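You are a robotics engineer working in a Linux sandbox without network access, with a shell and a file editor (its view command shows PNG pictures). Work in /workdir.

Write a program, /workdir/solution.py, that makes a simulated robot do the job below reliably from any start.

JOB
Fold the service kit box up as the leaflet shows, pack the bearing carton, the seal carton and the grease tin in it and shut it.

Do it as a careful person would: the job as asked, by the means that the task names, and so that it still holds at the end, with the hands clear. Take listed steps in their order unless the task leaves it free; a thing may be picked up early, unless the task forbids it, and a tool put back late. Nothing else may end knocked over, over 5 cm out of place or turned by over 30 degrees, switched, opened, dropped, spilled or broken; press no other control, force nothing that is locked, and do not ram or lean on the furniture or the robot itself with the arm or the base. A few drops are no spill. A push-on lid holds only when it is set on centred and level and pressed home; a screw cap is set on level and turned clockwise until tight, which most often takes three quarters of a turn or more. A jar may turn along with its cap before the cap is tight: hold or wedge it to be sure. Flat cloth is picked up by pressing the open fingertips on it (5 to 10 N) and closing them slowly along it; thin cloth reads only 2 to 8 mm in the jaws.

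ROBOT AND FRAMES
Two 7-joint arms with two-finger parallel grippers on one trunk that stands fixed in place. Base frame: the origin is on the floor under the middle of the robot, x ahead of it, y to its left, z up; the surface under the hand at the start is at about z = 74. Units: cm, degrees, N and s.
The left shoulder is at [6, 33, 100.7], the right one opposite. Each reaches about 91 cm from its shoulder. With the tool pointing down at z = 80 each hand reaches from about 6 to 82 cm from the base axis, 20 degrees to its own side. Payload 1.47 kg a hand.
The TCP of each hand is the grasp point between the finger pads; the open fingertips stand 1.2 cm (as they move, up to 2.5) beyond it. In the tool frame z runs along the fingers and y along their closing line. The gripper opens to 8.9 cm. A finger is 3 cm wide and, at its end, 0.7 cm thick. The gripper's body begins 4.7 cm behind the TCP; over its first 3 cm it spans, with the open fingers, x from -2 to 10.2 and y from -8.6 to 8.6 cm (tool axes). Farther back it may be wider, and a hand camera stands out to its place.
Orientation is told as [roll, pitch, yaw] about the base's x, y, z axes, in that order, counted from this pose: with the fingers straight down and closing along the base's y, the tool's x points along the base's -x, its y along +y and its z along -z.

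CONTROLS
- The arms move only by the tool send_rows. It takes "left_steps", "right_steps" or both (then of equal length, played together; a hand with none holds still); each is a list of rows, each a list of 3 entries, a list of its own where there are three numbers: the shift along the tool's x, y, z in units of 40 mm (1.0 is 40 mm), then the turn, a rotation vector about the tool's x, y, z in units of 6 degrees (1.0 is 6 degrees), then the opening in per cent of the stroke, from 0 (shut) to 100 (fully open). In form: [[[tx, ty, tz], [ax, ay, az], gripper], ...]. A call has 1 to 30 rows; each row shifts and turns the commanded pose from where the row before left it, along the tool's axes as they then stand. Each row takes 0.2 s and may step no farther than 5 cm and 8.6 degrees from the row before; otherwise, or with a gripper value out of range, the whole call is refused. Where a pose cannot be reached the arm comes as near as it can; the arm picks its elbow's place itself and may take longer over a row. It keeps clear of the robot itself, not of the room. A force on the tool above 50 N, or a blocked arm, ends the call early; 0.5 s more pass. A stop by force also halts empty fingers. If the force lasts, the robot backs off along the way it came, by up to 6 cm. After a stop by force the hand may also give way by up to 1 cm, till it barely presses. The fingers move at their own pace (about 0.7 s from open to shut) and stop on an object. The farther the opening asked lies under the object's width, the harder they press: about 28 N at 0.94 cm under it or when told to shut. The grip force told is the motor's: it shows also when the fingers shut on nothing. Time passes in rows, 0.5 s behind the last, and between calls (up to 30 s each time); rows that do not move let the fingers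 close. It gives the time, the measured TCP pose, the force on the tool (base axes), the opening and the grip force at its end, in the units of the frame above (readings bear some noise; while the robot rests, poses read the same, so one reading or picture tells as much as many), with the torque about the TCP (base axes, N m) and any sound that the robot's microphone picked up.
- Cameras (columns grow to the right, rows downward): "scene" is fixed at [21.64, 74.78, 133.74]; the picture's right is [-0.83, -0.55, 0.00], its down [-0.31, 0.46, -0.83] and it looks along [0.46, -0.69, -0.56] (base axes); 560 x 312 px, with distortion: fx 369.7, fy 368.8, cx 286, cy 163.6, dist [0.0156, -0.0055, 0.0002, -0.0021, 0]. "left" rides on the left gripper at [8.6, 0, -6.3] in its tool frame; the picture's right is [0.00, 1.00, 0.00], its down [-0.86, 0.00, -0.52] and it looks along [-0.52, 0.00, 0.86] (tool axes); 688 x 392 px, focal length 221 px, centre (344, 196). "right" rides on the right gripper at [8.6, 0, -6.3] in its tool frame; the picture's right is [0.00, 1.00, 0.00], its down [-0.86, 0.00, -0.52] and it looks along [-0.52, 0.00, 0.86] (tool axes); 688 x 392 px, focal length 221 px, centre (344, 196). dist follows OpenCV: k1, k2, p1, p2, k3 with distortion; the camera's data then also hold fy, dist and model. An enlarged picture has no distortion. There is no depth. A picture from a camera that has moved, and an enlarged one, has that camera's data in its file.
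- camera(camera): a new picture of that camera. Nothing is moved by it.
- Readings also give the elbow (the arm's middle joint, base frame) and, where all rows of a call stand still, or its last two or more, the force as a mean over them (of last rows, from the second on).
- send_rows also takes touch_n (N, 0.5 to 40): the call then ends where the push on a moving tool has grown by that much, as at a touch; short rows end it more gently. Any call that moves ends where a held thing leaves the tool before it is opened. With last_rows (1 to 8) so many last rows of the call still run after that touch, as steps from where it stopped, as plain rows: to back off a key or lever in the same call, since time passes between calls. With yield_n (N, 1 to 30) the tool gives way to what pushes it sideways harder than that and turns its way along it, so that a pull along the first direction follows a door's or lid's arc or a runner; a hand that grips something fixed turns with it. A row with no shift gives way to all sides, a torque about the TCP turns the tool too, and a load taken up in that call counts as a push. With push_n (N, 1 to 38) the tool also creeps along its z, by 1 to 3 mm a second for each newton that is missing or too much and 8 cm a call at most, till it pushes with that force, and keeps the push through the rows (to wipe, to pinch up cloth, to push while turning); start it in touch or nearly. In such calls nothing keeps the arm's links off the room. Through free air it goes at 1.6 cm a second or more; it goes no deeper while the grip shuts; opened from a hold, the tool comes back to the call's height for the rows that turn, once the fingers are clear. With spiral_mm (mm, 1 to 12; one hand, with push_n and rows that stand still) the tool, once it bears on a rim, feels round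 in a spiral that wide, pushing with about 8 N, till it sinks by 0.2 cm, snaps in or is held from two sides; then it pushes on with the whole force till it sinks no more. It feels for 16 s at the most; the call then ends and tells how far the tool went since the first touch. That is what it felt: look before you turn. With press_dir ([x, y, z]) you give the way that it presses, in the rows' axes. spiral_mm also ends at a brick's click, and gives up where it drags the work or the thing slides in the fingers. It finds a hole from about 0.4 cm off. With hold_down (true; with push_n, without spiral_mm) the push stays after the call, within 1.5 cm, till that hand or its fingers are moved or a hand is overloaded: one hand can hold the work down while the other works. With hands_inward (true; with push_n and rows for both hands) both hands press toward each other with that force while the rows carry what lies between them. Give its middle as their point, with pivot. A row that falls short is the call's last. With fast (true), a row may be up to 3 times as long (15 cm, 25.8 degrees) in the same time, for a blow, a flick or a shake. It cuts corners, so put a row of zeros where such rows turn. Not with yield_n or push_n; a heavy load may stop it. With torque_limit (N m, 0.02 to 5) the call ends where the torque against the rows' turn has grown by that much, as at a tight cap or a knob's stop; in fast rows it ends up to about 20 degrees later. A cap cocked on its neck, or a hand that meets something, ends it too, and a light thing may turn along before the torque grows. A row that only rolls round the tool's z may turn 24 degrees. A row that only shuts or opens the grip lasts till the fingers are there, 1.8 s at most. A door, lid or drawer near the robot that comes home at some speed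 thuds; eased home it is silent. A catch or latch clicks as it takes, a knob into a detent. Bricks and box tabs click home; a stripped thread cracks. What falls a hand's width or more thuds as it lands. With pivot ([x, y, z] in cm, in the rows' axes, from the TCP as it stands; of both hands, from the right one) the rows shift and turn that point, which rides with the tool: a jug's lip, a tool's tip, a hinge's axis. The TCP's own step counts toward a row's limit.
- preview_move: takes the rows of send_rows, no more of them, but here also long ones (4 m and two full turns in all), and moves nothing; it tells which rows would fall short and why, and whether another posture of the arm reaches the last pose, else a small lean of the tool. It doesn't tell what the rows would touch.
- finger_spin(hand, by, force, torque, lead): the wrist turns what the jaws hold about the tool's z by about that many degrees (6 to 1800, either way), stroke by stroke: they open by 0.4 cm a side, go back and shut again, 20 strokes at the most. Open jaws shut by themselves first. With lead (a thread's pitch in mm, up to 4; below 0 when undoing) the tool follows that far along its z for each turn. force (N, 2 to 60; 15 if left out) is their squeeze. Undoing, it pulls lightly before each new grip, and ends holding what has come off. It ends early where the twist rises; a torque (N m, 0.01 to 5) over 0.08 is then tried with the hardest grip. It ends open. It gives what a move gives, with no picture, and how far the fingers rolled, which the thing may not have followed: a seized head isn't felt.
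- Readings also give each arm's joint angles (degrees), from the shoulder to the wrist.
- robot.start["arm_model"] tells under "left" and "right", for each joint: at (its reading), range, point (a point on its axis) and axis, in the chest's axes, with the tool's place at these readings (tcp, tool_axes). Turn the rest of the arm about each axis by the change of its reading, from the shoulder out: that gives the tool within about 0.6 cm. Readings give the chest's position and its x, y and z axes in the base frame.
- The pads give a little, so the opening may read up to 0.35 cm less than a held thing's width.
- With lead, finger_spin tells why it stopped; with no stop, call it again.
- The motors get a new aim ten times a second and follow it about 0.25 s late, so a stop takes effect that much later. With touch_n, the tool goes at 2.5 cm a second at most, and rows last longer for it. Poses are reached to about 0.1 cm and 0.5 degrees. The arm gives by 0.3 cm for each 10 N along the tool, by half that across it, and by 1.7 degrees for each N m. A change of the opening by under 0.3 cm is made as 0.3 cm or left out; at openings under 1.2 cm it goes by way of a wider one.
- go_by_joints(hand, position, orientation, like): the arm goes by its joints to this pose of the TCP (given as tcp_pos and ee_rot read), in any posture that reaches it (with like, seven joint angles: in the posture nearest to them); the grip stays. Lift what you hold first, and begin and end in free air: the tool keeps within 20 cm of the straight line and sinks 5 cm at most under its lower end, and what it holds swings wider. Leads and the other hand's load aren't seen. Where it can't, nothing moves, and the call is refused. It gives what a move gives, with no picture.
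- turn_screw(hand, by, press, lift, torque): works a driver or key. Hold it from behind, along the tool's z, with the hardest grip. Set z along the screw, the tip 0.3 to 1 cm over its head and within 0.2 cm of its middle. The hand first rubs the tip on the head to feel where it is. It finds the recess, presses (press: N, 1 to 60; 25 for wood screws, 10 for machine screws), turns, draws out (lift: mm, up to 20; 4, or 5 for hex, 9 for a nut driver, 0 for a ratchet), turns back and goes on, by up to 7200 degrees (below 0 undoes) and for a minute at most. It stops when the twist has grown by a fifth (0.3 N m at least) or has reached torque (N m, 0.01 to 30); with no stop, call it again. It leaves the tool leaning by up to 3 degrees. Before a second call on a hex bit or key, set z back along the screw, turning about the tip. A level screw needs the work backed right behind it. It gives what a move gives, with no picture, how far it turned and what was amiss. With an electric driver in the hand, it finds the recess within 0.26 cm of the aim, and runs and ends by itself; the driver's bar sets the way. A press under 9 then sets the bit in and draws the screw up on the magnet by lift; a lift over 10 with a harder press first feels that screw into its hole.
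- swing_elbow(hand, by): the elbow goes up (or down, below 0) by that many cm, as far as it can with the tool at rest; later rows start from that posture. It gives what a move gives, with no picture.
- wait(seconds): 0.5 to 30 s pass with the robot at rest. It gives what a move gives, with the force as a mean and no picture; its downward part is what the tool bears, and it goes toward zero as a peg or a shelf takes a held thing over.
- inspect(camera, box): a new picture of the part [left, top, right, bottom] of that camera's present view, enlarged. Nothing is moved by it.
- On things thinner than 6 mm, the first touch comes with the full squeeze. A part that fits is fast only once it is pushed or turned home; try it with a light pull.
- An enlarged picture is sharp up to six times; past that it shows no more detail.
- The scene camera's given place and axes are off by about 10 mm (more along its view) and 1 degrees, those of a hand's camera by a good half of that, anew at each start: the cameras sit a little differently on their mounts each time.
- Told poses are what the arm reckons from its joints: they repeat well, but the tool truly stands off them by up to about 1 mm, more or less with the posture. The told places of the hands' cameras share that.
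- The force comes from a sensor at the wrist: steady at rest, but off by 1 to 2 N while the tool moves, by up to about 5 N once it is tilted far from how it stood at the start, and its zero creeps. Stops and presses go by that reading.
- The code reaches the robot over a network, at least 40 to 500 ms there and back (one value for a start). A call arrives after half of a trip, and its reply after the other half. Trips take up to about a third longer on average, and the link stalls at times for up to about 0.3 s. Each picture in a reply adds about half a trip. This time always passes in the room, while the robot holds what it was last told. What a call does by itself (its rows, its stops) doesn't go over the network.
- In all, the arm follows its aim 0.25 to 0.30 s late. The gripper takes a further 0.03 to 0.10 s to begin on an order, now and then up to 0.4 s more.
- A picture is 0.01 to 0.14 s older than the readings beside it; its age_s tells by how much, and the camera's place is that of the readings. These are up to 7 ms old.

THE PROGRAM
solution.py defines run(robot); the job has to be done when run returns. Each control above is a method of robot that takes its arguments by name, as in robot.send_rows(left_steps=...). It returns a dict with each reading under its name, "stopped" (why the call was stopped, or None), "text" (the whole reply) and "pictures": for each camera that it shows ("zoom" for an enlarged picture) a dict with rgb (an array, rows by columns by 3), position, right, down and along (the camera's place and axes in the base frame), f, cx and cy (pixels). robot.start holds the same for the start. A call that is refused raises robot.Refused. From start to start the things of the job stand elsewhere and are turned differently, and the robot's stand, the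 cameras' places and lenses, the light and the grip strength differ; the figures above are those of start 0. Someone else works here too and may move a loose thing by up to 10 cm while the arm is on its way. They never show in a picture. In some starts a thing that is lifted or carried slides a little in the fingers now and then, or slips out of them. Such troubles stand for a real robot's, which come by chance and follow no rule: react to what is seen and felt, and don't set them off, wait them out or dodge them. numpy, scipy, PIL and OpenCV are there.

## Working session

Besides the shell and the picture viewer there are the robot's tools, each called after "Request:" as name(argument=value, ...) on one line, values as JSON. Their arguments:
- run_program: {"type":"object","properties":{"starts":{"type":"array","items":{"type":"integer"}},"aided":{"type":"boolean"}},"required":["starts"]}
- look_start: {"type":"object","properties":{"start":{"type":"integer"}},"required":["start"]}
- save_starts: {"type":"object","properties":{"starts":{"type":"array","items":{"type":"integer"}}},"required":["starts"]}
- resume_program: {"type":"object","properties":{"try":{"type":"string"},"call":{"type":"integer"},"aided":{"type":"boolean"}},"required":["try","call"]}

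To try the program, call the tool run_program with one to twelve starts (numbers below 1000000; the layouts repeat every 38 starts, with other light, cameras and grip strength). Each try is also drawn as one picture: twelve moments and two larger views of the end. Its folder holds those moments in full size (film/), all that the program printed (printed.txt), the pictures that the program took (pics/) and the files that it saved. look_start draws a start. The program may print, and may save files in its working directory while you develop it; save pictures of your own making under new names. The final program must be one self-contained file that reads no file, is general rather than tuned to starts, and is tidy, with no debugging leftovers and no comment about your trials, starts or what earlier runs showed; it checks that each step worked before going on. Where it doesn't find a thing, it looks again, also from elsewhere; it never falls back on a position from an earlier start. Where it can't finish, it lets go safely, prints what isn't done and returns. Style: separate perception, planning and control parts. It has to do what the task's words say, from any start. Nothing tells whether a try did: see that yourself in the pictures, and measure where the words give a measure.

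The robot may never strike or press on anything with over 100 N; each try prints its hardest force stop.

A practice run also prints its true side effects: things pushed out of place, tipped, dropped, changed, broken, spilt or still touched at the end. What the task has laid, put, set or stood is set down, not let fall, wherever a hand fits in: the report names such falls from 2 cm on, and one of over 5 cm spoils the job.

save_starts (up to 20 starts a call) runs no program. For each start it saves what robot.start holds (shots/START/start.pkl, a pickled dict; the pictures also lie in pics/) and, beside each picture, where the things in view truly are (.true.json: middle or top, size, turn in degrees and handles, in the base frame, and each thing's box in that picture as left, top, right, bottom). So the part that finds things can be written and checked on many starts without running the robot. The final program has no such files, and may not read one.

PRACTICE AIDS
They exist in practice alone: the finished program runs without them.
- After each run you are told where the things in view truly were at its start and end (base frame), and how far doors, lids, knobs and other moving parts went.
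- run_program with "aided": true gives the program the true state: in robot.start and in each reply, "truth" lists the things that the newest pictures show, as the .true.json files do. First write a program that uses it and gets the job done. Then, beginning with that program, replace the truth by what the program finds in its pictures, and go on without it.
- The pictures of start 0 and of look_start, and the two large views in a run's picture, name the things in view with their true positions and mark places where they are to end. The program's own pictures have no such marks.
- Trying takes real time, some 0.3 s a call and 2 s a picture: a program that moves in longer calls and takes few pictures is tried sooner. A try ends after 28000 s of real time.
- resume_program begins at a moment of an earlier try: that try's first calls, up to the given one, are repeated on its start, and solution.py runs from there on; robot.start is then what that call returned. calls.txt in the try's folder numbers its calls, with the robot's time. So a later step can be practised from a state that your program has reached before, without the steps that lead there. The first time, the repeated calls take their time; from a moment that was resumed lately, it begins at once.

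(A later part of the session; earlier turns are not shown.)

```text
start 128: the program ran to its end; ended at 1186 s after 655 calls; force stops 1, the hardest at 50 N; side effects: none; picture: runs/090_start128/film.png
truly, at the start (base frame, cm): service kit box middle [56.1, -0.1, 74.1], turned 174.0 degrees; bearing carton middle [50.3, -36.0, 74.8], turned -67.0 degrees; service kit box inside top [56.1, -0.3, 74.3], turned 174.0 degrees; seal carton middle [75.6, -25.8, 74.8], turned -85.0 degrees; grease tin middle [56.9, 26.2, 74.9], turned 18.0 degrees; service kit box right front ear middle [46.3, 11.2, 74.1], turned to 0.0 degrees (shut 90.0, open 0.0); service kit box right side middle [45.1, 1.1, 74.1], turned to 0.0 degrees (shut 90.0, open 0.0); service kit box wall top middle [57.5, 12.1, 74.1], turned to 0.0 degrees (shut 90.0, open 0.0); service kit box front wall middle [57.2, 9.9, 74.1], turned to -0.0 degrees (shut 90.0, open 0.0); service kit box inner wall middle [57.7, 14.3, 74.1], turned to 0.0 degrees (shut 90.0, open 0.0); service kit box right lid wing middle [43.8, -18.7, 74.1], turned to 0.0 degrees (shut 90.0, open 0.0); service kit box lid flap middle [52.8, -28.7, 74.1], turned to 0.0 degrees (shut 90.0, open 0.0); service kit box lid middle [53.9, -19.6, 74.1], turned to 0.0 degrees (shut 90.0, open 0.0); service kit box right back ear middle [44.0, -8.8, 74.1], turned to 0.0 degrees (shut 90.0, open 0.0); service kit box left front ear middle [68.2, 8.7, 74.1], turned to 0.0 degrees (shut 90.0, open 0.0); service kit box back wall middle [55.0, -10.1, 74.1], turned to -0.0 degrees (shut 90.0, open 0.0)
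truly, at the end (base frame, cm): service kit box inside top [53.3, 4.0, 74.3], turned 176.0 degrees; service kit box wall top middle [53.9, 12.0, 77.9], turned to 92.0 degrees (shut 90.0, open 0.0); service kit box front wall middle [53.9, 12.4, 76.1], turned to 89.2 degrees (shut 90.0, open 0.0); service kit box inner wall middle [53.9, 11.7, 76.1], turned to 87.0 degrees (shut 90.0, open 0.0); service kit box lid middle [53.3, 3.6, 77.6], turned to 93.6 degrees (shut 90.0, open 0.0); service kit box right side middle [44.2, 4.9, 76.1], turned to 89.3 degrees (shut 90.0, open 0.0); service kit box left side middle [62.5, 3.5, 76.1], turned to 89.3 degrees (shut 90.0, open 0.0); service kit box back wall middle [52.7, -4.0, 76.1], turned to 88.8 degrees (shut 90.0, open 0.0); leaflet middle [86.3, 0.1, 87.3], turned -91.0 degrees
truly, parts that move: service kit box right front ear turns from 90 (shut) to 0 (open) degrees: 0 at the start, -78.9 to 157.6 on the way, 89.5 at the end; service kit box right side turns from 90 (shut) to 0 (open) degrees: 0 at the start, 0 to 160.7 on the way, 89.3 at the end; service kit box wall top turns from 90 (shut) to 0 (open) degrees: 0 at the start, 0 to 98.1 on the way, 92 at the end; service kit box front wall turns from 90 (shut) to 0 (open) degrees: -0 at the start, -0 to 90.7 on the way, 89.2 at the end; service kit box inner wall turns from 90 (shut) to 0 (open) degrees: 0 at the start, 0 to 100.5 on the way, 87 at the end; service kit box right lid wing turns from 90 (shut) to 0 (open) degrees: 0 at the start, -0.1 to 172 on the way, 100.9 at the end; service kit box lid flap turns from 90 (shut) to 0 (open) degrees: 0 at the start, -0.1 to 101.4 on the way, 86.2 at the end; service kit box lid turns from 90 (shut) to 0 (open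) degrees: 0 at the start, -1.2 to 93.6 on the way, 93.6 at the end
The box is folded, packed and shut.

start 129: the program ran to its end; ended at 1026 s after 578 calls; force stops 0; side effects: none; picture: runs/090_start129/film.png
truly, at the start (base frame, cm): service kit box middle [42.0, -15.4, 74.1], turned 15.0 degrees; bearing carton middle [42.6, -38.0, 74.8], turned -65.0 degrees; service kit box inside top [42.0, -15.2, 74.3], turned 15.0 degrees; seal carton middle [57.0, -35.7, 74.8], turned 71.0 degrees; grease tin middle [59.8, 35.0, 74.9], turned 33.0 degrees; service kit box right lid wing middle [46.5, 6.5, 74.1], turned to 0.0 degrees (shut 90.0, open 0.0); service kit box lid middle [36.8, 3.5, 74.1], turned to 0.0 degrees (shut 90.0, open 0.0); service kit box lid flap middle [34.3, 12.3, 74.1], turned to 0.0 degrees (shut 90.0, open 0.0); service kit box right back ear middle [50.0, -2.8, 74.1], turned to 0.0 degrees (shut 90.0, open 0.0); service kit box back wall middle [39.3, -5.7, 74.1], turned to -0.0 degrees (shut 90.0, open 0.0); service kit box left lid wing middle [26.9, 1.1, 74.1], turned to 0.0 degrees (shut 90.0, open 0.0); service kit box left front ear middle [34.1, -28.1, 74.1], turned to 0.0 degrees (shut 90.0, open 0.0); service kit box right side middle [52.7, -12.4, 74.1], turned to 0.0 degrees (shut 90.0, open 0.0); service kit box front wall middle [44.7, -25.1, 74.1], turned to -0.0 degrees (shut 90.0, open 0.0); service kit box wall top middle [45.3, -27.3, 74.1], turned to 0.0 degrees (shut 90.0, open 0.0); service kit box inner wall middle [45.9, -29.4, 74.1], turned to 0.0 degrees (shut 90.0, open 0.0)
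truly, at the end (base frame, cm): service kit box middle [43.0, -6.3, 74.1], turned 1.0 degrees; service kit box inside top [43.0, -6.1, 74.3], turned 1.0 degrees; service kit box wall top middle [43.0, -14.1, 77.9], turned to 93.7 degrees (shut 90.0, open 0.0); service kit box front wall middle [43.1, -14.4, 76.1], turned to 89.2 degrees (shut 90.0, open 0.0); service kit box inner wall middle [43.0, -13.7, 76.0], turned to 85.2 degrees (shut 90.0, open 0.0); service kit box lid middle [43.0, -5.6, 77.6], turned to 95.3 degrees (shut 90.0, open 0.0); service kit box left side middle [33.8, -6.3, 76.1], turned to 89.5 degrees (shut 90.0, open 0.0); service kit box right side middle [52.1, -6.2, 76.1], turned to 89.5 degrees (shut 90.0, open 0.0); service kit box back wall middle [42.9, 2.0, 76.1], turned to 87.1 degrees (shut 90.0, open 0.0); leaflet middle [74.9, -2.5, 87.3], turned -97.0 degrees
truly, parts that move: service kit box right lid wing turns from 90 (shut) to 0 (open) degrees: 0 at the start, -0.1 to 172 on the way, 100.9 at the end; service kit box lid turns from 90 (shut) to 0 (open) degrees: 0 at the start, -1.1 to 95.3 on the way, 95.3 at the end; service kit box lid flap turns from 90 (shut) to 0 (open) degrees: 0 at the start, -0.1 to 105 on the way, 84 at the end; service kit box right back ear turns from 90 (shut) to 0 (open) degrees: 0 at the start, -78.9 to 158.1 on the way, 89.2 at the end; service kit box back wall turns from 90 (shut) to 0 (open) degrees: -0 at the start, -1.6 to 90.7 on the way, 87.1 at the end; service kit box left lid wing turns from 90 (shut) to 0 (open) degrees: 0 at the start, 0 to 172 on the way, 100.9 at the end; service kit box left front ear turns from 90 (shut) to 0 (open) degrees: 0 at the start, -78.9 to 157.5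 on the way, 89.5 at the end; service kit box right side turns from 90 (shut) to 0 (open) degrees: 0 at the start, -0.1 to 161 on the way, 89.5 at the end
The box is folded, packed and shut.

start 130: the program ran to its end; ended at 1405 s after 664 calls; force stops 0; side effects: none; picture: runs/090_start130/film.png
truly, at the start (base frame, cm): service kit box middle [60.0, 4.3, 74.1], turned 147.0 degrees; bearing carton middle [68.3, -29.5, 74.8], turned 177.0 degrees; service kit box inside top [59.9, 4.2, 74.3], turned 147.0 degrees; seal carton middle [46.1, -31.8, 74.8], turned -65.0 degrees; grease tin middle [62.3, 29.8, 74.9], turned 172.0 degrees; service kit box lid flap middle [44.4, -19.9, 74.1], turned to 0.0 degrees (shut 90.0, open 0.0); service kit box right side middle [50.7, 10.3, 74.1], turned to 0.0 degrees (shut 90.0, open 0.0); service kit box right back ear middle [45.3, 1.9, 74.1], turned to 0.0 degrees (shut 90.0, open 0.0); service kit box lid middle [49.4, -12.2, 74.1], turned to 0.0 degrees (shut 90.0, open 0.0); service kit box left lid wing middle [57.7, -17.9, 74.1], turned to 0.0 degrees (shut 90.0, open 0.0); service kit box right lid wing middle [40.7, -6.9, 74.1], turned to 0.0 degrees (shut 90.0, open 0.0); service kit box right front ear middle [56.2, 18.8, 74.1], turned to 0.0 degrees (shut 90.0, open 0.0); service kit box back wall middle [54.6, -4.2, 74.1], turned to -0.0 degrees (shut 90.0, open 0.0); service kit box left back ear middle [63.9, -10.1, 74.1], turned to 0.0 degrees (shut 90.0, open 0.0); service kit box front wall middle [65.5, 12.8, 74.1], turned to -0.0 degrees (shut 90.0, open 0.0)
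truly, at the end (base frame, cm): service kit box inside top [55.8, 4.9, 74.3], turned 178.0 degrees; service kit box wall top middle [56.2, 12.9, 77.9], turned to 92.3 degrees (shut 90.0, open 0.0); service kit box front wall middle [56.2, 13.3, 76.1], turned to 89.2 degrees (shut 90.0, open 0.0); service kit box inner wall middle [56.2, 12.5, 76.1], turned to 86.6 degrees (shut 90.0, open 0.0); service kit box lid middle [55.8, 4.4, 77.6], turned to 95.5 degrees (shut 90.0, open 0.0); service kit box right side middle [46.7, 5.5, 76.1], turned to 89.7 degrees (shut 90.0, open 0.0); service kit box left side middle [65.0, 4.7, 76.1], turned to 89.5 degrees (shut 90.0, open 0.0); service kit box back wall middle [55.5, -3.2, 76.1], turned to 86.9 degrees (shut 90.0, open 0.0); leaflet middle [91.5, 5.6, 87.3], turned -71.0 degrees
truly, parts that move: service kit box lid flap turns from 90 (shut) to 0 (open) degrees: 0 at the start, -0.1 to 95.6 on the way, 83.8 at the end; service kit box right side turns from 90 (shut) to 0 (open) degrees: 0 at the start, -0.1 to 160.5 on the way, 89.7 at the end; service kit box right back ear turns from 90 (shut) to 0 (open) degrees: 0 at the start, -78.7 to 159 on the way, 89.2 at the end; service kit box lid turns from 90 (shut) to 0 (open) degrees: 0 at the start, -1 to 95.5 on the way, 95.5 at the end; service kit box left lid wing turns from 90 (shut) to 0 (open) degrees: 0 at the start, -0.1 to 172 on the way, 101.7 at the end; service kit box right lid wing turns from 90 (shut) to 0 (open) degrees: 0 at the start, -0.1 to 172 on the way, 101.2 at the end; service kit box right front ear turns from 90 (shut) to 0 (open) degrees: 0 at the start, -78.8 to 158.5 on the way, 89.5 at the end; service kit box back wall turns from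 90 (shut) to 0 (open) degrees: -0 at the start, -1.4 to 90.7 on the way, 86.9 at the end
The box is folded, packed and shut.

start 131: the program ran to its end; ended at 1293 s after 640 calls; force stops 0; side effects: none; picture: runs/090_start131/film.png
truly, at the start (base frame, cm): service kit box middle [53.8, -8.4, 74.1], turned 17.0 degrees; bearing carton middle [73.9, -28.3, 74.8], turned -45.0 degrees; service kit box inside top [53.7, -8.3, 74.3], turned 17.0 degrees; seal carton middle [46.4, -31.2, 74.8], turned -45.0 degrees; grease tin middle [48.9, 29.4, 74.9], turned 27.0 degrees; service kit box lid middle [48.2, 10.4, 74.1], turned to 0.0 degrees (shut 90.0, open 0.0); service kit box lid flap middle [45.5, 19.1, 74.1], turned to 0.0 degrees (shut 90.0, open 0.0); service kit box left lid wing middle [38.4, 7.7, 74.1], turned to 0.0 degrees (shut 90.0, open 0.0); service kit box right lid wing middle [57.8, 13.5, 74.1], turned to 0.0 degrees (shut 90.0, open 0.0); service kit box back wall middle [50.9, 1.2, 74.1], turned to -0.0 degrees (shut 90.0, open 0.0); service kit box left back ear middle [40.3, -2.0, 74.1], turned to 0.0 degrees (shut 90.0, open 0.0); service kit box left front ear middle [46.1, -21.3, 74.1], turned to 0.0 degrees (shut 90.0, open 0.0); service kit box right back ear middle [61.5, 4.3, 74.1], turned to 0.0 degrees (shut 90.0, open 0.0); service kit box left side middle [43.1, -11.6, 74.1], turned to 0.0 degrees (shut 90.0, open 0.0); service kit box front wall middle [56.6, -18.1, 74.1], turned to -0.0 degrees (shut 90.0, open 0.0); service kit box wall top middle [57.3, -20.2, 74.1], turned to 0.0 degrees (shut 90.0, open 0.0)
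truly, at the end (base frame, cm): service kit box inside top [53.1, -5.3, 74.3], turned 0.0 degrees; service kit box wall top middle [53.1, -13.4, 77.9], turned to 93.8 degrees (shut 90.0, open 0.0); service kit box front wall middle [53.1, -13.7, 76.1], turned to 89.2 degrees (shut 90.0, open 0.0); service kit box inner wall middle [53.1, -13.0, 76.0], turned to 85.2 degrees (shut 90.0, open 0.0); service kit box lid middle [53.1, -4.8, 77.6], turned to 95.5 degrees (shut 90.0, open 0.0); service kit box left side middle [44.0, -5.5, 76.1], turned to 90.3 degrees (shut 90.0, open 0.0); service kit box right side middle [62.2, -5.5, 76.1], turned to 90.1 degrees (shut 90.0, open 0.0); service kit box back wall middle [53.1, 2.7, 76.1], turned to 86.9 degrees (shut 90.0, open 0.0); leaflet middle [82.7, 2.8, 87.3], turned -93.0 degrees
truly, parts that move: service kit box lid turns from 90 (shut) to 0 (open) degrees: 0 at the start, -1.1 to 95.5 on the way, 95.5 at the end; service kit box lid flap turns from 90 (shut) to 0 (open) degrees: 0 at the start, -0.1 to 101.7 on the way, 83.7 at the end; service kit box left lid wing turns from 90 (shut) to 0 (open) degrees: 0 at the start, -0.1 to 172 on the way, 101.5 at the end; service kit box right lid wing turns from 90 (shut) to 0 (open) degrees: 0 at the start, -0.1 to 172 on the way, 101.4 at the end; service kit box back wall turns from 90 (shut) to 0 (open) degrees: -0 at the start, -1.3 to 90.7 on the way, 86.9 at the end; service kit box left back ear turns from 90 (shut) to 0 (open) degrees: 0 at the start, -78.9 to 157.3 on the way, 89.3 at the end; service kit box left front ear turns from 90 (shut) to 0 (open) degrees: 0 at the start, -78.9 to 158.4 on the way, 89.5 at the end; service kit box right back ear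 turns from 90 (shut) to 0 (open) degrees: 0 at the start, -78.9 to 159 on the way, 89.3 at the end
The box is folded, packed and shut.

start 132: the program ran to its end; ended at 1172 s after 623 calls; force stops 0; side effects: none; picture: runs/090_start132/film.png
truly, at the start (base frame, cm): service kit box middle [55.6, -4.2, 74.1], turned 148.0 degrees; bearing carton middle [68.9, -24.6, 74.8], turned -38.0 degrees; service kit box inside top [55.5, -4.4, 74.3], turned 148.0 degrees; seal carton middle [65.8, -36.8, 74.8], turned -54.0 degrees; grease tin middle [61.1, 38.4, 74.9], turned 112.0 degrees; service kit box lid middle [45.3, -20.9, 74.1], turned to 0.0 degrees (shut 90.0, open 0.0); service kit box lid flap middle [40.5, -28.6, 74.1], turned to 0.0 degrees (shut 90.0, open 0.0); service kit box left lid wing middle [53.7, -26.4, 74.1], turned to 0.0 degrees (shut 90.0, open 0.0); service kit box right lid wing middle [36.5, -15.8, 74.1], turned to 0.0 degrees (shut 90.0, open 0.0); service kit box back wall middle [50.3, -12.8, 74.1], turned to -0.0 degrees (shut 90.0, open 0.0); service kit box right front ear middle [51.6, 10.3, 74.1], turned to 0.0 degrees (shut 90.0, open 0.0); service kit box right side middle [46.2, 1.6, 74.1], turned to 0.0 degrees (shut 90.0, open 0.0); service kit box left back ear middle [59.7, -18.5, 74.1], turned to 0.0 degrees (shut 90.0, open 0.0); service kit box right back ear middle [41.0, -6.9, 74.1], turned to 0.0 degrees (shut 90.0, open 0.0); service kit box front wall middle [60.9, 4.4, 74.1], turned to -0.0 degrees (shut 90.0, open 0.0); service kit box wall top middle [62.1, 6.3, 74.1], turned to 0.0 degrees (shut 90.0, open 0.0)
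truly, at the end (base frame, cm): service kit box inside top [53.9, 5.0, 74.3], turned 178.0 degrees; service kit box wall top middle [54.2, 13.1, 77.9], turned to 92.0 degrees (shut 90.0, open 0.0); service kit box front wall middle [54.2, 13.4, 76.1], turned to 89.2 degrees (shut 90.0, open 0.0); service kit box inner wall middle [54.1, 12.7, 76.1], turned to 87.0 degrees (shut 90.0, open 0.0); service kit box lid middle [53.9, 4.7, 77.6], turned to 93.1 degrees (shut 90.0, open 0.0); service kit box right side middle [44.7, 5.5, 76.1], turned to 89.2 degrees (shut 90.0, open 0.0); service kit box left side middle [63.1, 4.9, 76.1], turned to 89.2 degrees (shut 90.0, open 0.0); service kit box back wall middle [53.7, -3.0, 76.1], turned to 89.4 degrees (shut 90.0, open 0.0); leaflet middle [85.6, 6.5, 87.3], turned -76.0 degrees
truly, parts that move: service kit box lid turns from 90 (shut) to 0 (open) degrees: 0 at the start, -1.1 to 93.1 on the way, 93.1 at the end; service kit box lid flap turns from 90 (shut) to 0 (open) degrees: 0 at the start, -0.1 to 99.5 on the way, 86.9 at the end; service kit box left lid wing turns from 90 (shut) to 0 (open) degrees: 0 at the start, -0.1 to 172 on the way, 99.9 at the end; service kit box right lid wing turns from 90 (shut) to 0 (open) degrees: 0 at the start, 0 to 172 on the way, 101 at the end; service kit box back wall turns from 90 (shut) to 0 (open) degrees: -0 at the start, -1.1 to 90.7 on the way, 89.4 at the end; service kit box right front ear turns from 90 (shut) to 0 (open) degrees: 0 at the start, -78.9 to 158.2 on the way, 89.5 at the end; service kit box right side turns from 90 (shut) to 0 (open) degrees: 0 at the start, 0 to 160.6 on the way, 89.2 at the end; service kit box left back ear turns from 90 (shut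) to 0 (open) degrees: 0 at the start, -78.9 to 157.5 on the way, 89.5 at the end
The box is folded, packed and shut.

start 133: the program ran to its end; ended at 1208 s after 623 calls; force stops 0; side effects: none; picture: runs/090_start133/film.png
truly, at the start (base frame, cm): service kit box middle [58.8, 11.4, 74.1], turned 20.0 degrees; bearing carton middle [58.6, -34.5, 74.8], turned -38.0 degrees; service kit box inside top [58.7, 11.5, 74.3], turned 20.0 degrees; seal carton middle [59.0, -22.6, 74.8], turned 81.0 degrees; grease tin middle [78.8, 29.3, 74.9], turned -169.0 degrees; service kit box left back ear middle [44.9, 16.9, 74.1], turned to 0.0 degrees (shut 90.0, open 0.0); service kit box left lid wing middle [42.3, 26.5, 74.1], turned to 0.0 degrees (shut 90.0, open 0.0); service kit box left side middle [48.4, 7.5, 74.1], turned to 0.0 degrees (shut 90.0, open 0.0); service kit box back wall middle [55.2, 20.8, 74.1], turned to -0.0 degrees (shut 90.0, open 0.0); service kit box lid middle [51.9, 29.8, 74.1], turned to 0.0 degrees (shut 90.0, open 0.0); service kit box left front ear middle [52.0, -2.0, 74.1], turned to 0.0 degrees (shut 90.0, open 0.0); service kit box lid flap middle [48.7, 38.3, 74.1], turned to 0.0 degrees (shut 90.0, open 0.0); service kit box right back ear middle [65.6, 24.6, 74.1], turned to 0.0 degrees (shut 90.0, open 0.0); service kit box front wall middle [62.3, 1.9, 74.1], turned to -0.0 degrees (shut 90.0, open 0.0); service kit box right lid wing middle [61.3, 33.6, 74.1], turned to 0.0 degrees (shut 90.0, open 0.0); service kit box inner wall middle [63.8, -2.2, 74.1], turned to 0.0 degrees (shut 90.0, open 0.0)
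truly, at the end (base frame, cm): service kit box inside top [53.4, -4.9, 74.3], turned 1.0 degrees; service kit box wall top middle [53.6, -12.9, 77.9], turned to 94.0 degrees (shut 90.0, open 0.0); service kit box front wall middle [53.6, -13.2, 76.1], turned to 89.2 degrees (shut 90.0, open 0.0); service kit box inner wall middle [53.6, -12.5, 76.0], turned to 85.2 degrees (shut 90.0, open 0.0); service kit box lid middle [53.4, -4.3, 77.6], turned to 95.5 degrees (shut 90.0, open 0.0); service kit box left side middle [44.3, -5.2, 76.1], turned to 89.6 degrees (shut 90.0, open 0.0); service kit box right side middle [62.6, -4.9, 76.1], turned to 89.6 degrees (shut 90.0, open 0.0); service kit box back wall middle [53.3, 3.2, 76.1], turned to 86.9 degrees (shut 90.0, open 0.0); leaflet middle [87.9, -7.4, 87.3], turned -78.0 degrees
truly, parts that move: service kit box left back ear turns from 90 (shut) to 0 (open) degrees: 0 at the start, -78.9 to 158.8 on the way, 89.2 at the end; service kit box left lid wing turns from 90 (shut) to 0 (open) degrees: 0 at the start, -0.1 to 172 on the way, 101.1 at the end; service kit box left side turns from 90 (shut) to 0 (open) degrees: 0 at the start, 0 to 160.6 on the way, 89.6 at the end; service kit box back wall turns from 90 (shut) to 0 (open) degrees: -0 at the start, -1.4 to 90.7 on the way, 86.9 at the end; service kit box lid turns from 90 (shut) to 0 (open) degrees: 0 at the start, -1.1 to 95.5 on the way, 95.5 at the end; service kit box left front ear turns from 90 (shut) to 0 (open) degrees: 0 at the start, -78.9 to 160.6 on the way, 89.5 at the end; service kit box lid flap turns from 90 (shut) to 0 (open) degrees: 0 at the start, -0.1 to 104.4 on the way, 83.4 at the end; service kit box right back ear turns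 from 90 (shut) to 0 (open) degrees: 0 at the start, -78.9 to 156.8 on the way, 89.2 at the end
The box is folded, packed and shut.

start 134: the program ran to its end; ended at 1250 s after 623 calls; force stops 0; side effects: none; picture: runs/090_start134/film.png
truly, at the start (base frame, cm): service kit box middle [59.9, 4.1, 74.1], turned 5.0 degrees; bearing carton middle [64.0, -21.9, 74.8], turned 121.0 degrees; service kit box inside top [59.8, 4.3, 74.3], turned 5.0 degrees; seal carton middle [49.8, -37.8, 74.8], turned -164.0 degrees; grease tin middle [63.7, 40.3, 74.9], turned 123.0 degrees; service kit box left back ear middle [47.9, 13.0, 74.1], turned to 0.0 degrees (shut 90.0, open 0.0); service kit box left lid wing middle [47.9, 23.0, 74.1], turned to 0.0 degrees (shut 90.0, open 0.0); service kit box left side middle [48.8, 3.1, 74.1], turned to 0.0 degrees (shut 90.0, open 0.0); service kit box back wall middle [58.9, 14.2, 74.1], turned to -0.0 degrees (shut 90.0, open 0.0); service kit box lid middle [58.0, 23.7, 74.1], turned to 0.0 degrees (shut 90.0, open 0.0); service kit box left front ear middle [49.8, -7.0, 74.1], turned to 0.0 degrees (shut 90.0, open 0.0); service kit box lid flap middle [57.2, 32.7, 74.1], turned to 0.0 degrees (shut 90.0, open 0.0); service kit box inner wall middle [61.2, -10.3, 74.1], turned to 0.0 degrees (shut 90.0, open 0.0); service kit box wall top middle [61.0, -8.1, 74.1], turned to 0.0 degrees (shut 90.0, open 0.0); service kit box front wall middle [60.8, -5.9, 74.1], turned to -0.0 degrees (shut 90.0, open 0.0); service kit box right lid wing middle [68.1, 24.9, 74.1], turned to 0.0 degrees (shut 90.0, open 0.0)
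truly, at the end (base frame, cm): service kit box inside top [55.9, -5.2, 74.3], turned 1.0 degrees; service kit box wall top middle [56.0, -13.3, 77.9], turned to 92.0 degrees (shut 90.0, open 0.0); service kit box front wall middle [56.0, -13.6, 76.1], turned to 89.2 degrees (shut 90.0, open 0.0); service kit box inner wall middle [56.0, -12.9, 76.1], turned to 86.9 degrees (shut 90.0, open 0.0); service kit box lid middle [55.9, -4.9, 77.6], turned to 93.0 degrees (shut 90.0, open 0.0); service kit box left lid wing middle [47.5, -5.2, 76.2], turned to 101.4 degrees (shut 90.0, open 0.0); service kit box left side middle [46.7, -5.5, 76.1], turned to 89.2 degrees (shut 90.0, open 0.0); service kit box right side middle [65.1, -5.3, 76.1], turned to 89.2 degrees (shut 90.0, open 0.0); service kit box back wall middle [55.8, 2.8, 76.1], turned to 89.4 degrees (shut 90.0, open 0.0); leaflet middle [87.0, -10.1, 87.3], turned -82.0 degrees
truly, parts that move: service kit box left back ear turns from 90 (shut) to 0 (open) degrees: 0 at the start, -78.9 to 157.1 on the way, 89.4 at the end; service kit box left lid wing turns from 90 (shut) to 0 (open) degrees: 0 at the start, -0.1 to 172 on the way, 101.4 at the end; service kit box left side turns from 90 (shut) to 0 (open) degrees: 0 at the start, 0 to 160.8 on the way, 89.2 at the end; service kit box back wall turns from 90 (shut) to 0 (open) degrees: -0 at the start, -1.5 to 90.7 on the way, 89.4 at the end; service kit box lid turns from 90 (shut) to 0 (open) degrees: 0 at the start, -1.1 to 93 on the way, 93 at the end; service kit box left front ear turns from 90 (shut) to 0 (open) degrees: 0 at the start, -78.9 to 157.2 on the way, 89.5 at the end; service kit box lid flap turns from 90 (shut) to 0 (open) degrees: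 0 at the start, -0.1 to 99.9 on the way, 87 at the end; service kit box inner wall turns from 90 (shut) to 0 (open) degrees: 0 at the start, -0.2 to 109 on the way, 86.9 at the end
The box is folded, packed and shut.

start 135: the program ran to its end; ended at 1187 s after 695 calls; force stops 1, the hardest at 50 N; side effects: none; picture: runs/090_start135/film.png
truly, at the start (base frame, cm): service kit box middle [61.0, -4.0, 74.1], turned 21.0 degrees; bearing carton middle [66.8, -28.3, 74.8], turned -10.0 degrees; service kit box inside top [61.0, -3.8, 74.3], turned 21.0 degrees; seal carton middle [48.4, -30.7, 74.8], turned 51.0 degrees; grease tin middle [71.2, 28.2, 74.9], turned -2.0 degrees; service kit box left lid wing middle [44.6, 11.1, 74.1], turned to 0.0 degrees (shut 90.0, open 0.0); service kit box left back ear middle [47.2, 1.5, 74.1], turned to 0.0 degrees (shut 90.0, open 0.0); service kit box lid middle [54.1, 14.4, 74.1], turned to 0.0 degrees (shut 90.0, open 0.0); service kit box back wall middle [57.5, 5.4, 74.1], turned to -0.0 degrees (shut 90.0, open 0.0); service kit box lid flap middle [51.0, 22.9, 74.1], turned to 0.0 degrees (shut 90.0, open 0.0); service kit box left side middle [50.7, -7.9, 74.1], turned to 0.0 degrees (shut 90.0, open 0.0); service kit box right lid wing middle [63.5, 18.2, 74.1], turned to 0.0 degrees (shut 90.0, open 0.0); service kit box left front ear middle [54.2, -17.4, 74.1], turned to 0.0 degrees (shut 90.0, open 0.0); service kit box right back ear middle [67.9, 9.2, 74.1], turned to 0.0 degrees (shut 90.0, open 0.0); service kit box right side middle [71.4, -0.1, 74.1], turned to 0.0 degrees (shut 90.0, open 0.0); service kit box front wall middle [64.6, -13.4, 74.1], turned to -0.0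 degrees (shut 90.0, open 0.0)
truly, at the end (base frame, cm): service kit box inside top [56.4, -5.3, 74.3], turned 2.0 degrees; service kit box wall top middle [56.7, -13.3, 77.9], turned to 91.3 degrees (shut 90.0, open 0.0); service kit box front wall middle [56.7, -13.7, 76.1], turned to 89.2 degrees (shut 90.0, open 0.0); service kit box inner wall middle [56.7, -13.0, 76.1], turned to 87.7 degrees (shut 90.0, open 0.0); service kit box lid middle [56.4, -4.8, 77.6], turned to 95.5 degrees (shut 90.0, open 0.0); service kit box left side middle [47.3, -5.8, 76.1], turned to 89.5 degrees (shut 90.0, open 0.0); service kit box left lid wing middle [48.0, -5.3, 76.2], turned to 100.4 degrees (shut 90.0, open 0.0); service kit box right side middle [65.6, -5.2, 76.1], turned to 89.5 degrees (shut 90.0, open 0.0); service kit box back wall middle [56.2, 2.8, 76.1], turned to 86.9 degrees (shut 90.0, open 0.0); leaflet middle [92.7, -1.7, 87.3], turned -81.0 degrees
truly, parts that move: service kit box left lid wing turns from 90 (shut) to 0 (open) degrees: 0 at the start, -0.1 to 172 on the way, 100.4 at the end; service kit box left back ear turns from 90 (shut) to 0 (open) degrees: 0 at the start, -78.9 to 158.4 on the way, 89.2 at the end; service kit box lid turns from 90 (shut) to 0 (open) degrees: 0 at the start, -1 to 95.5 on the way, 95.5 at the end; service kit box back wall turns from 90 (shut) to 0 (open) degrees: -0 at the start, -1.2 to 90.7 on the way, 86.9 at the end; service kit box lid flap turns from 90 (shut) to 0 (open) degrees: 0 at the start, -0.1 to 97.6 on the way, 83.8 at the end; service kit box left side turns from 90 (shut) to 0 (open) degrees: 0 at the start, -0.1 to 160.7 on the way, 89.5 at the end; service kit box right lid wing turns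 from 90 (shut) to 0 (open) degrees: 0 at the start, -0.1 to 172 on the way, 99.4 at the end; service kit box left front ear turns from 90 (shut) to 0 (open) degrees: 0 at the start, -78.9 to 158.5 on the way, 89.5 at the end
The box is folded, packed and shut.

start 136: the program ran to its end; ended at 1357 s after 693 calls; force stops 0; side effects: none; picture: runs/090_start136/film.png
truly, at the start (base frame, cm): service kit box middle [50.2, -3.1, 74.1], turned 25.0 degrees; bearing carton middle [56.5, -21.8, 74.8], turned 39.0 degrees; service kit box inside top [50.1, -3.0, 74.3], turned 25.0 degrees; seal carton middle [47.1, -34.1, 74.8], turned 118.0 degrees; grease tin middle [58.0, 44.9, 74.9], turned -178.0 degrees; service kit box lid middle [41.8, 14.6, 74.1], turned to -0.0 degrees (shut 90.0, open 0.0); service kit box lid flap middle [37.9, 22.8, 74.1], turned to 0.0 degrees (shut 90.0, open 0.0); service kit box right lid wing middle [50.8, 19.2, 74.1], turned to 0.0 degrees (shut 90.0, open 0.0); service kit box back wall middle [45.9, 6.0, 74.1], turned to -0.0 degrees (shut 90.0, open 0.0); service kit box left lid wing middle [32.5, 10.5, 74.1], turned to 0.0 degrees (shut 90.0, open 0.0); service kit box right back ear middle [55.9, 10.6, 74.1], turned to 0.0 degrees (shut 90.0, open 0.0); service kit box left back ear middle [35.9, 1.2, 74.1], turned to 0.0 degrees (shut 90.0, open 0.0); service kit box left front ear middle [44.6, -17.1, 74.1], turned to 0.0 degrees (shut 90.0, open 0.0); service kit box left side middle [40.2, -7.9, 74.1], turned to 0.0 degrees (shut 90.0, open 0.0); service kit box right side middle [60.2, 1.6, 74.1], turned to 0.0 degrees (shut 90.0, open 0.0); service kit box inner wall middle [56.4,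 -16.2, 74.1], turned to 0.0 degrees (shut 90.0, open 0.0)
truly, at the end (base frame, cm): service kit box middle [53.6, -5.4, 74.1], turned 1.0 degrees; service kit box inside top [53.6, -5.3, 74.3], turned 1.0 degrees; service kit box wall top middle [53.8, -13.3, 77.9], turned to 92.7 degrees (shut 90.0, open 0.0); service kit box front wall middle [53.8, -13.6, 76.1], turned to 89.2 degrees (shut 90.0, open 0.0); service kit box inner wall middle [53.8, -12.9, 76.1], turned to 86.2 degrees (shut 90.0, open 0.0); service kit box lid middle [53.6, -4.8, 77.6], turned to 94.4 degrees (shut 90.0, open 0.0); service kit box left side middle [44.4, -5.7, 76.1], turned to 89.4 degrees (shut 90.0, open 0.0); service kit box right side middle [62.7, -5.2, 76.1], turned to 89.4 degrees (shut 90.0, open 0.0); service kit box back wall middle [53.4, 2.8, 76.1], turned to 88.0 degrees (shut 90.0, open 0.0); leaflet middle [91.3, 9.9, 87.3], turned -77.0 degrees
truly, parts that move: service kit box lid turns from 90 (shut) to 0 (open) degrees: -0 at the start, -1.5 to 94.4 on the way, 94.4 at the end; service kit box lid flap turns from 90 (shut) to 0 (open) degrees: 0 at the start, -0.1 to 100.1 on the way, 85.2 at the end; service kit box right lid wing turns from 90 (shut) to 0 (open) degrees: 0 at the start, -0.1 to 172 on the way, 100.2 at the end; service kit box back wall turns from 90 (shut) to 0 (open) degrees: -0 at the start, -1.7 to 90.7 on the way, 88 at the end; service kit box left lid wing turns from 90 (shut) to 0 (open) degrees: 0 at the start, -0.1 to 172 on the way, 101.2 at the end; service kit box right back ear turns from 90 (shut) to 0 (open) degrees: 0 at the start, -78.9 to 158.4 on the way, 89.3 at the end; service kit box left back ear turns from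 90 (shut) to 0 (open) degrees: 0 at the start, -78.9 to 157.3 on the way, 89.3 at the end; service kit box left front ear turns from 90 (shut) to 0 (open) degrees: 0 at the start, -78.9 to 159.5 on the way, 89.5 at the end
The box is folded, packed and shut.
```

```bash
cd /workdir; ls; ls tools; wc -l src/*.py solution.py; ls -d *090* */*090* 2>/dev/null | head -30; cmp solution.py dev/sol_090.py && echo same
```

```text
__pycache__
dev
mk.sh
pics
runs
shots
solution.py
src
start0
tools
v
brk.py
dv.py
endpics.py
fitc.py
geo.py
lg.py
lib.py
lid.py
mont.py
mres.py
ov.py
plane.py
poses.json
res.py
roll.py
sub.py
summ.py
th.py
top.py
   154 src/a_geom.py
   175 src/b_arm.py
   113 src/c_box.py
   384 src/d_see.py
   293 src/e_plan.py
   495 src/f_skill.py
   298 src/g_job.py
  1912 solution.py
  3824 total
dev/sol_090.py
dev/src_090
runs/090_start123
runs/090_start126
runs/090_start127
runs/090_start128
runs/090_start129
runs/090_start130
runs/090_start131
runs/090_start132
runs/090_start133
runs/090_start134
runs/090_start135
runs/090_start136
same
```

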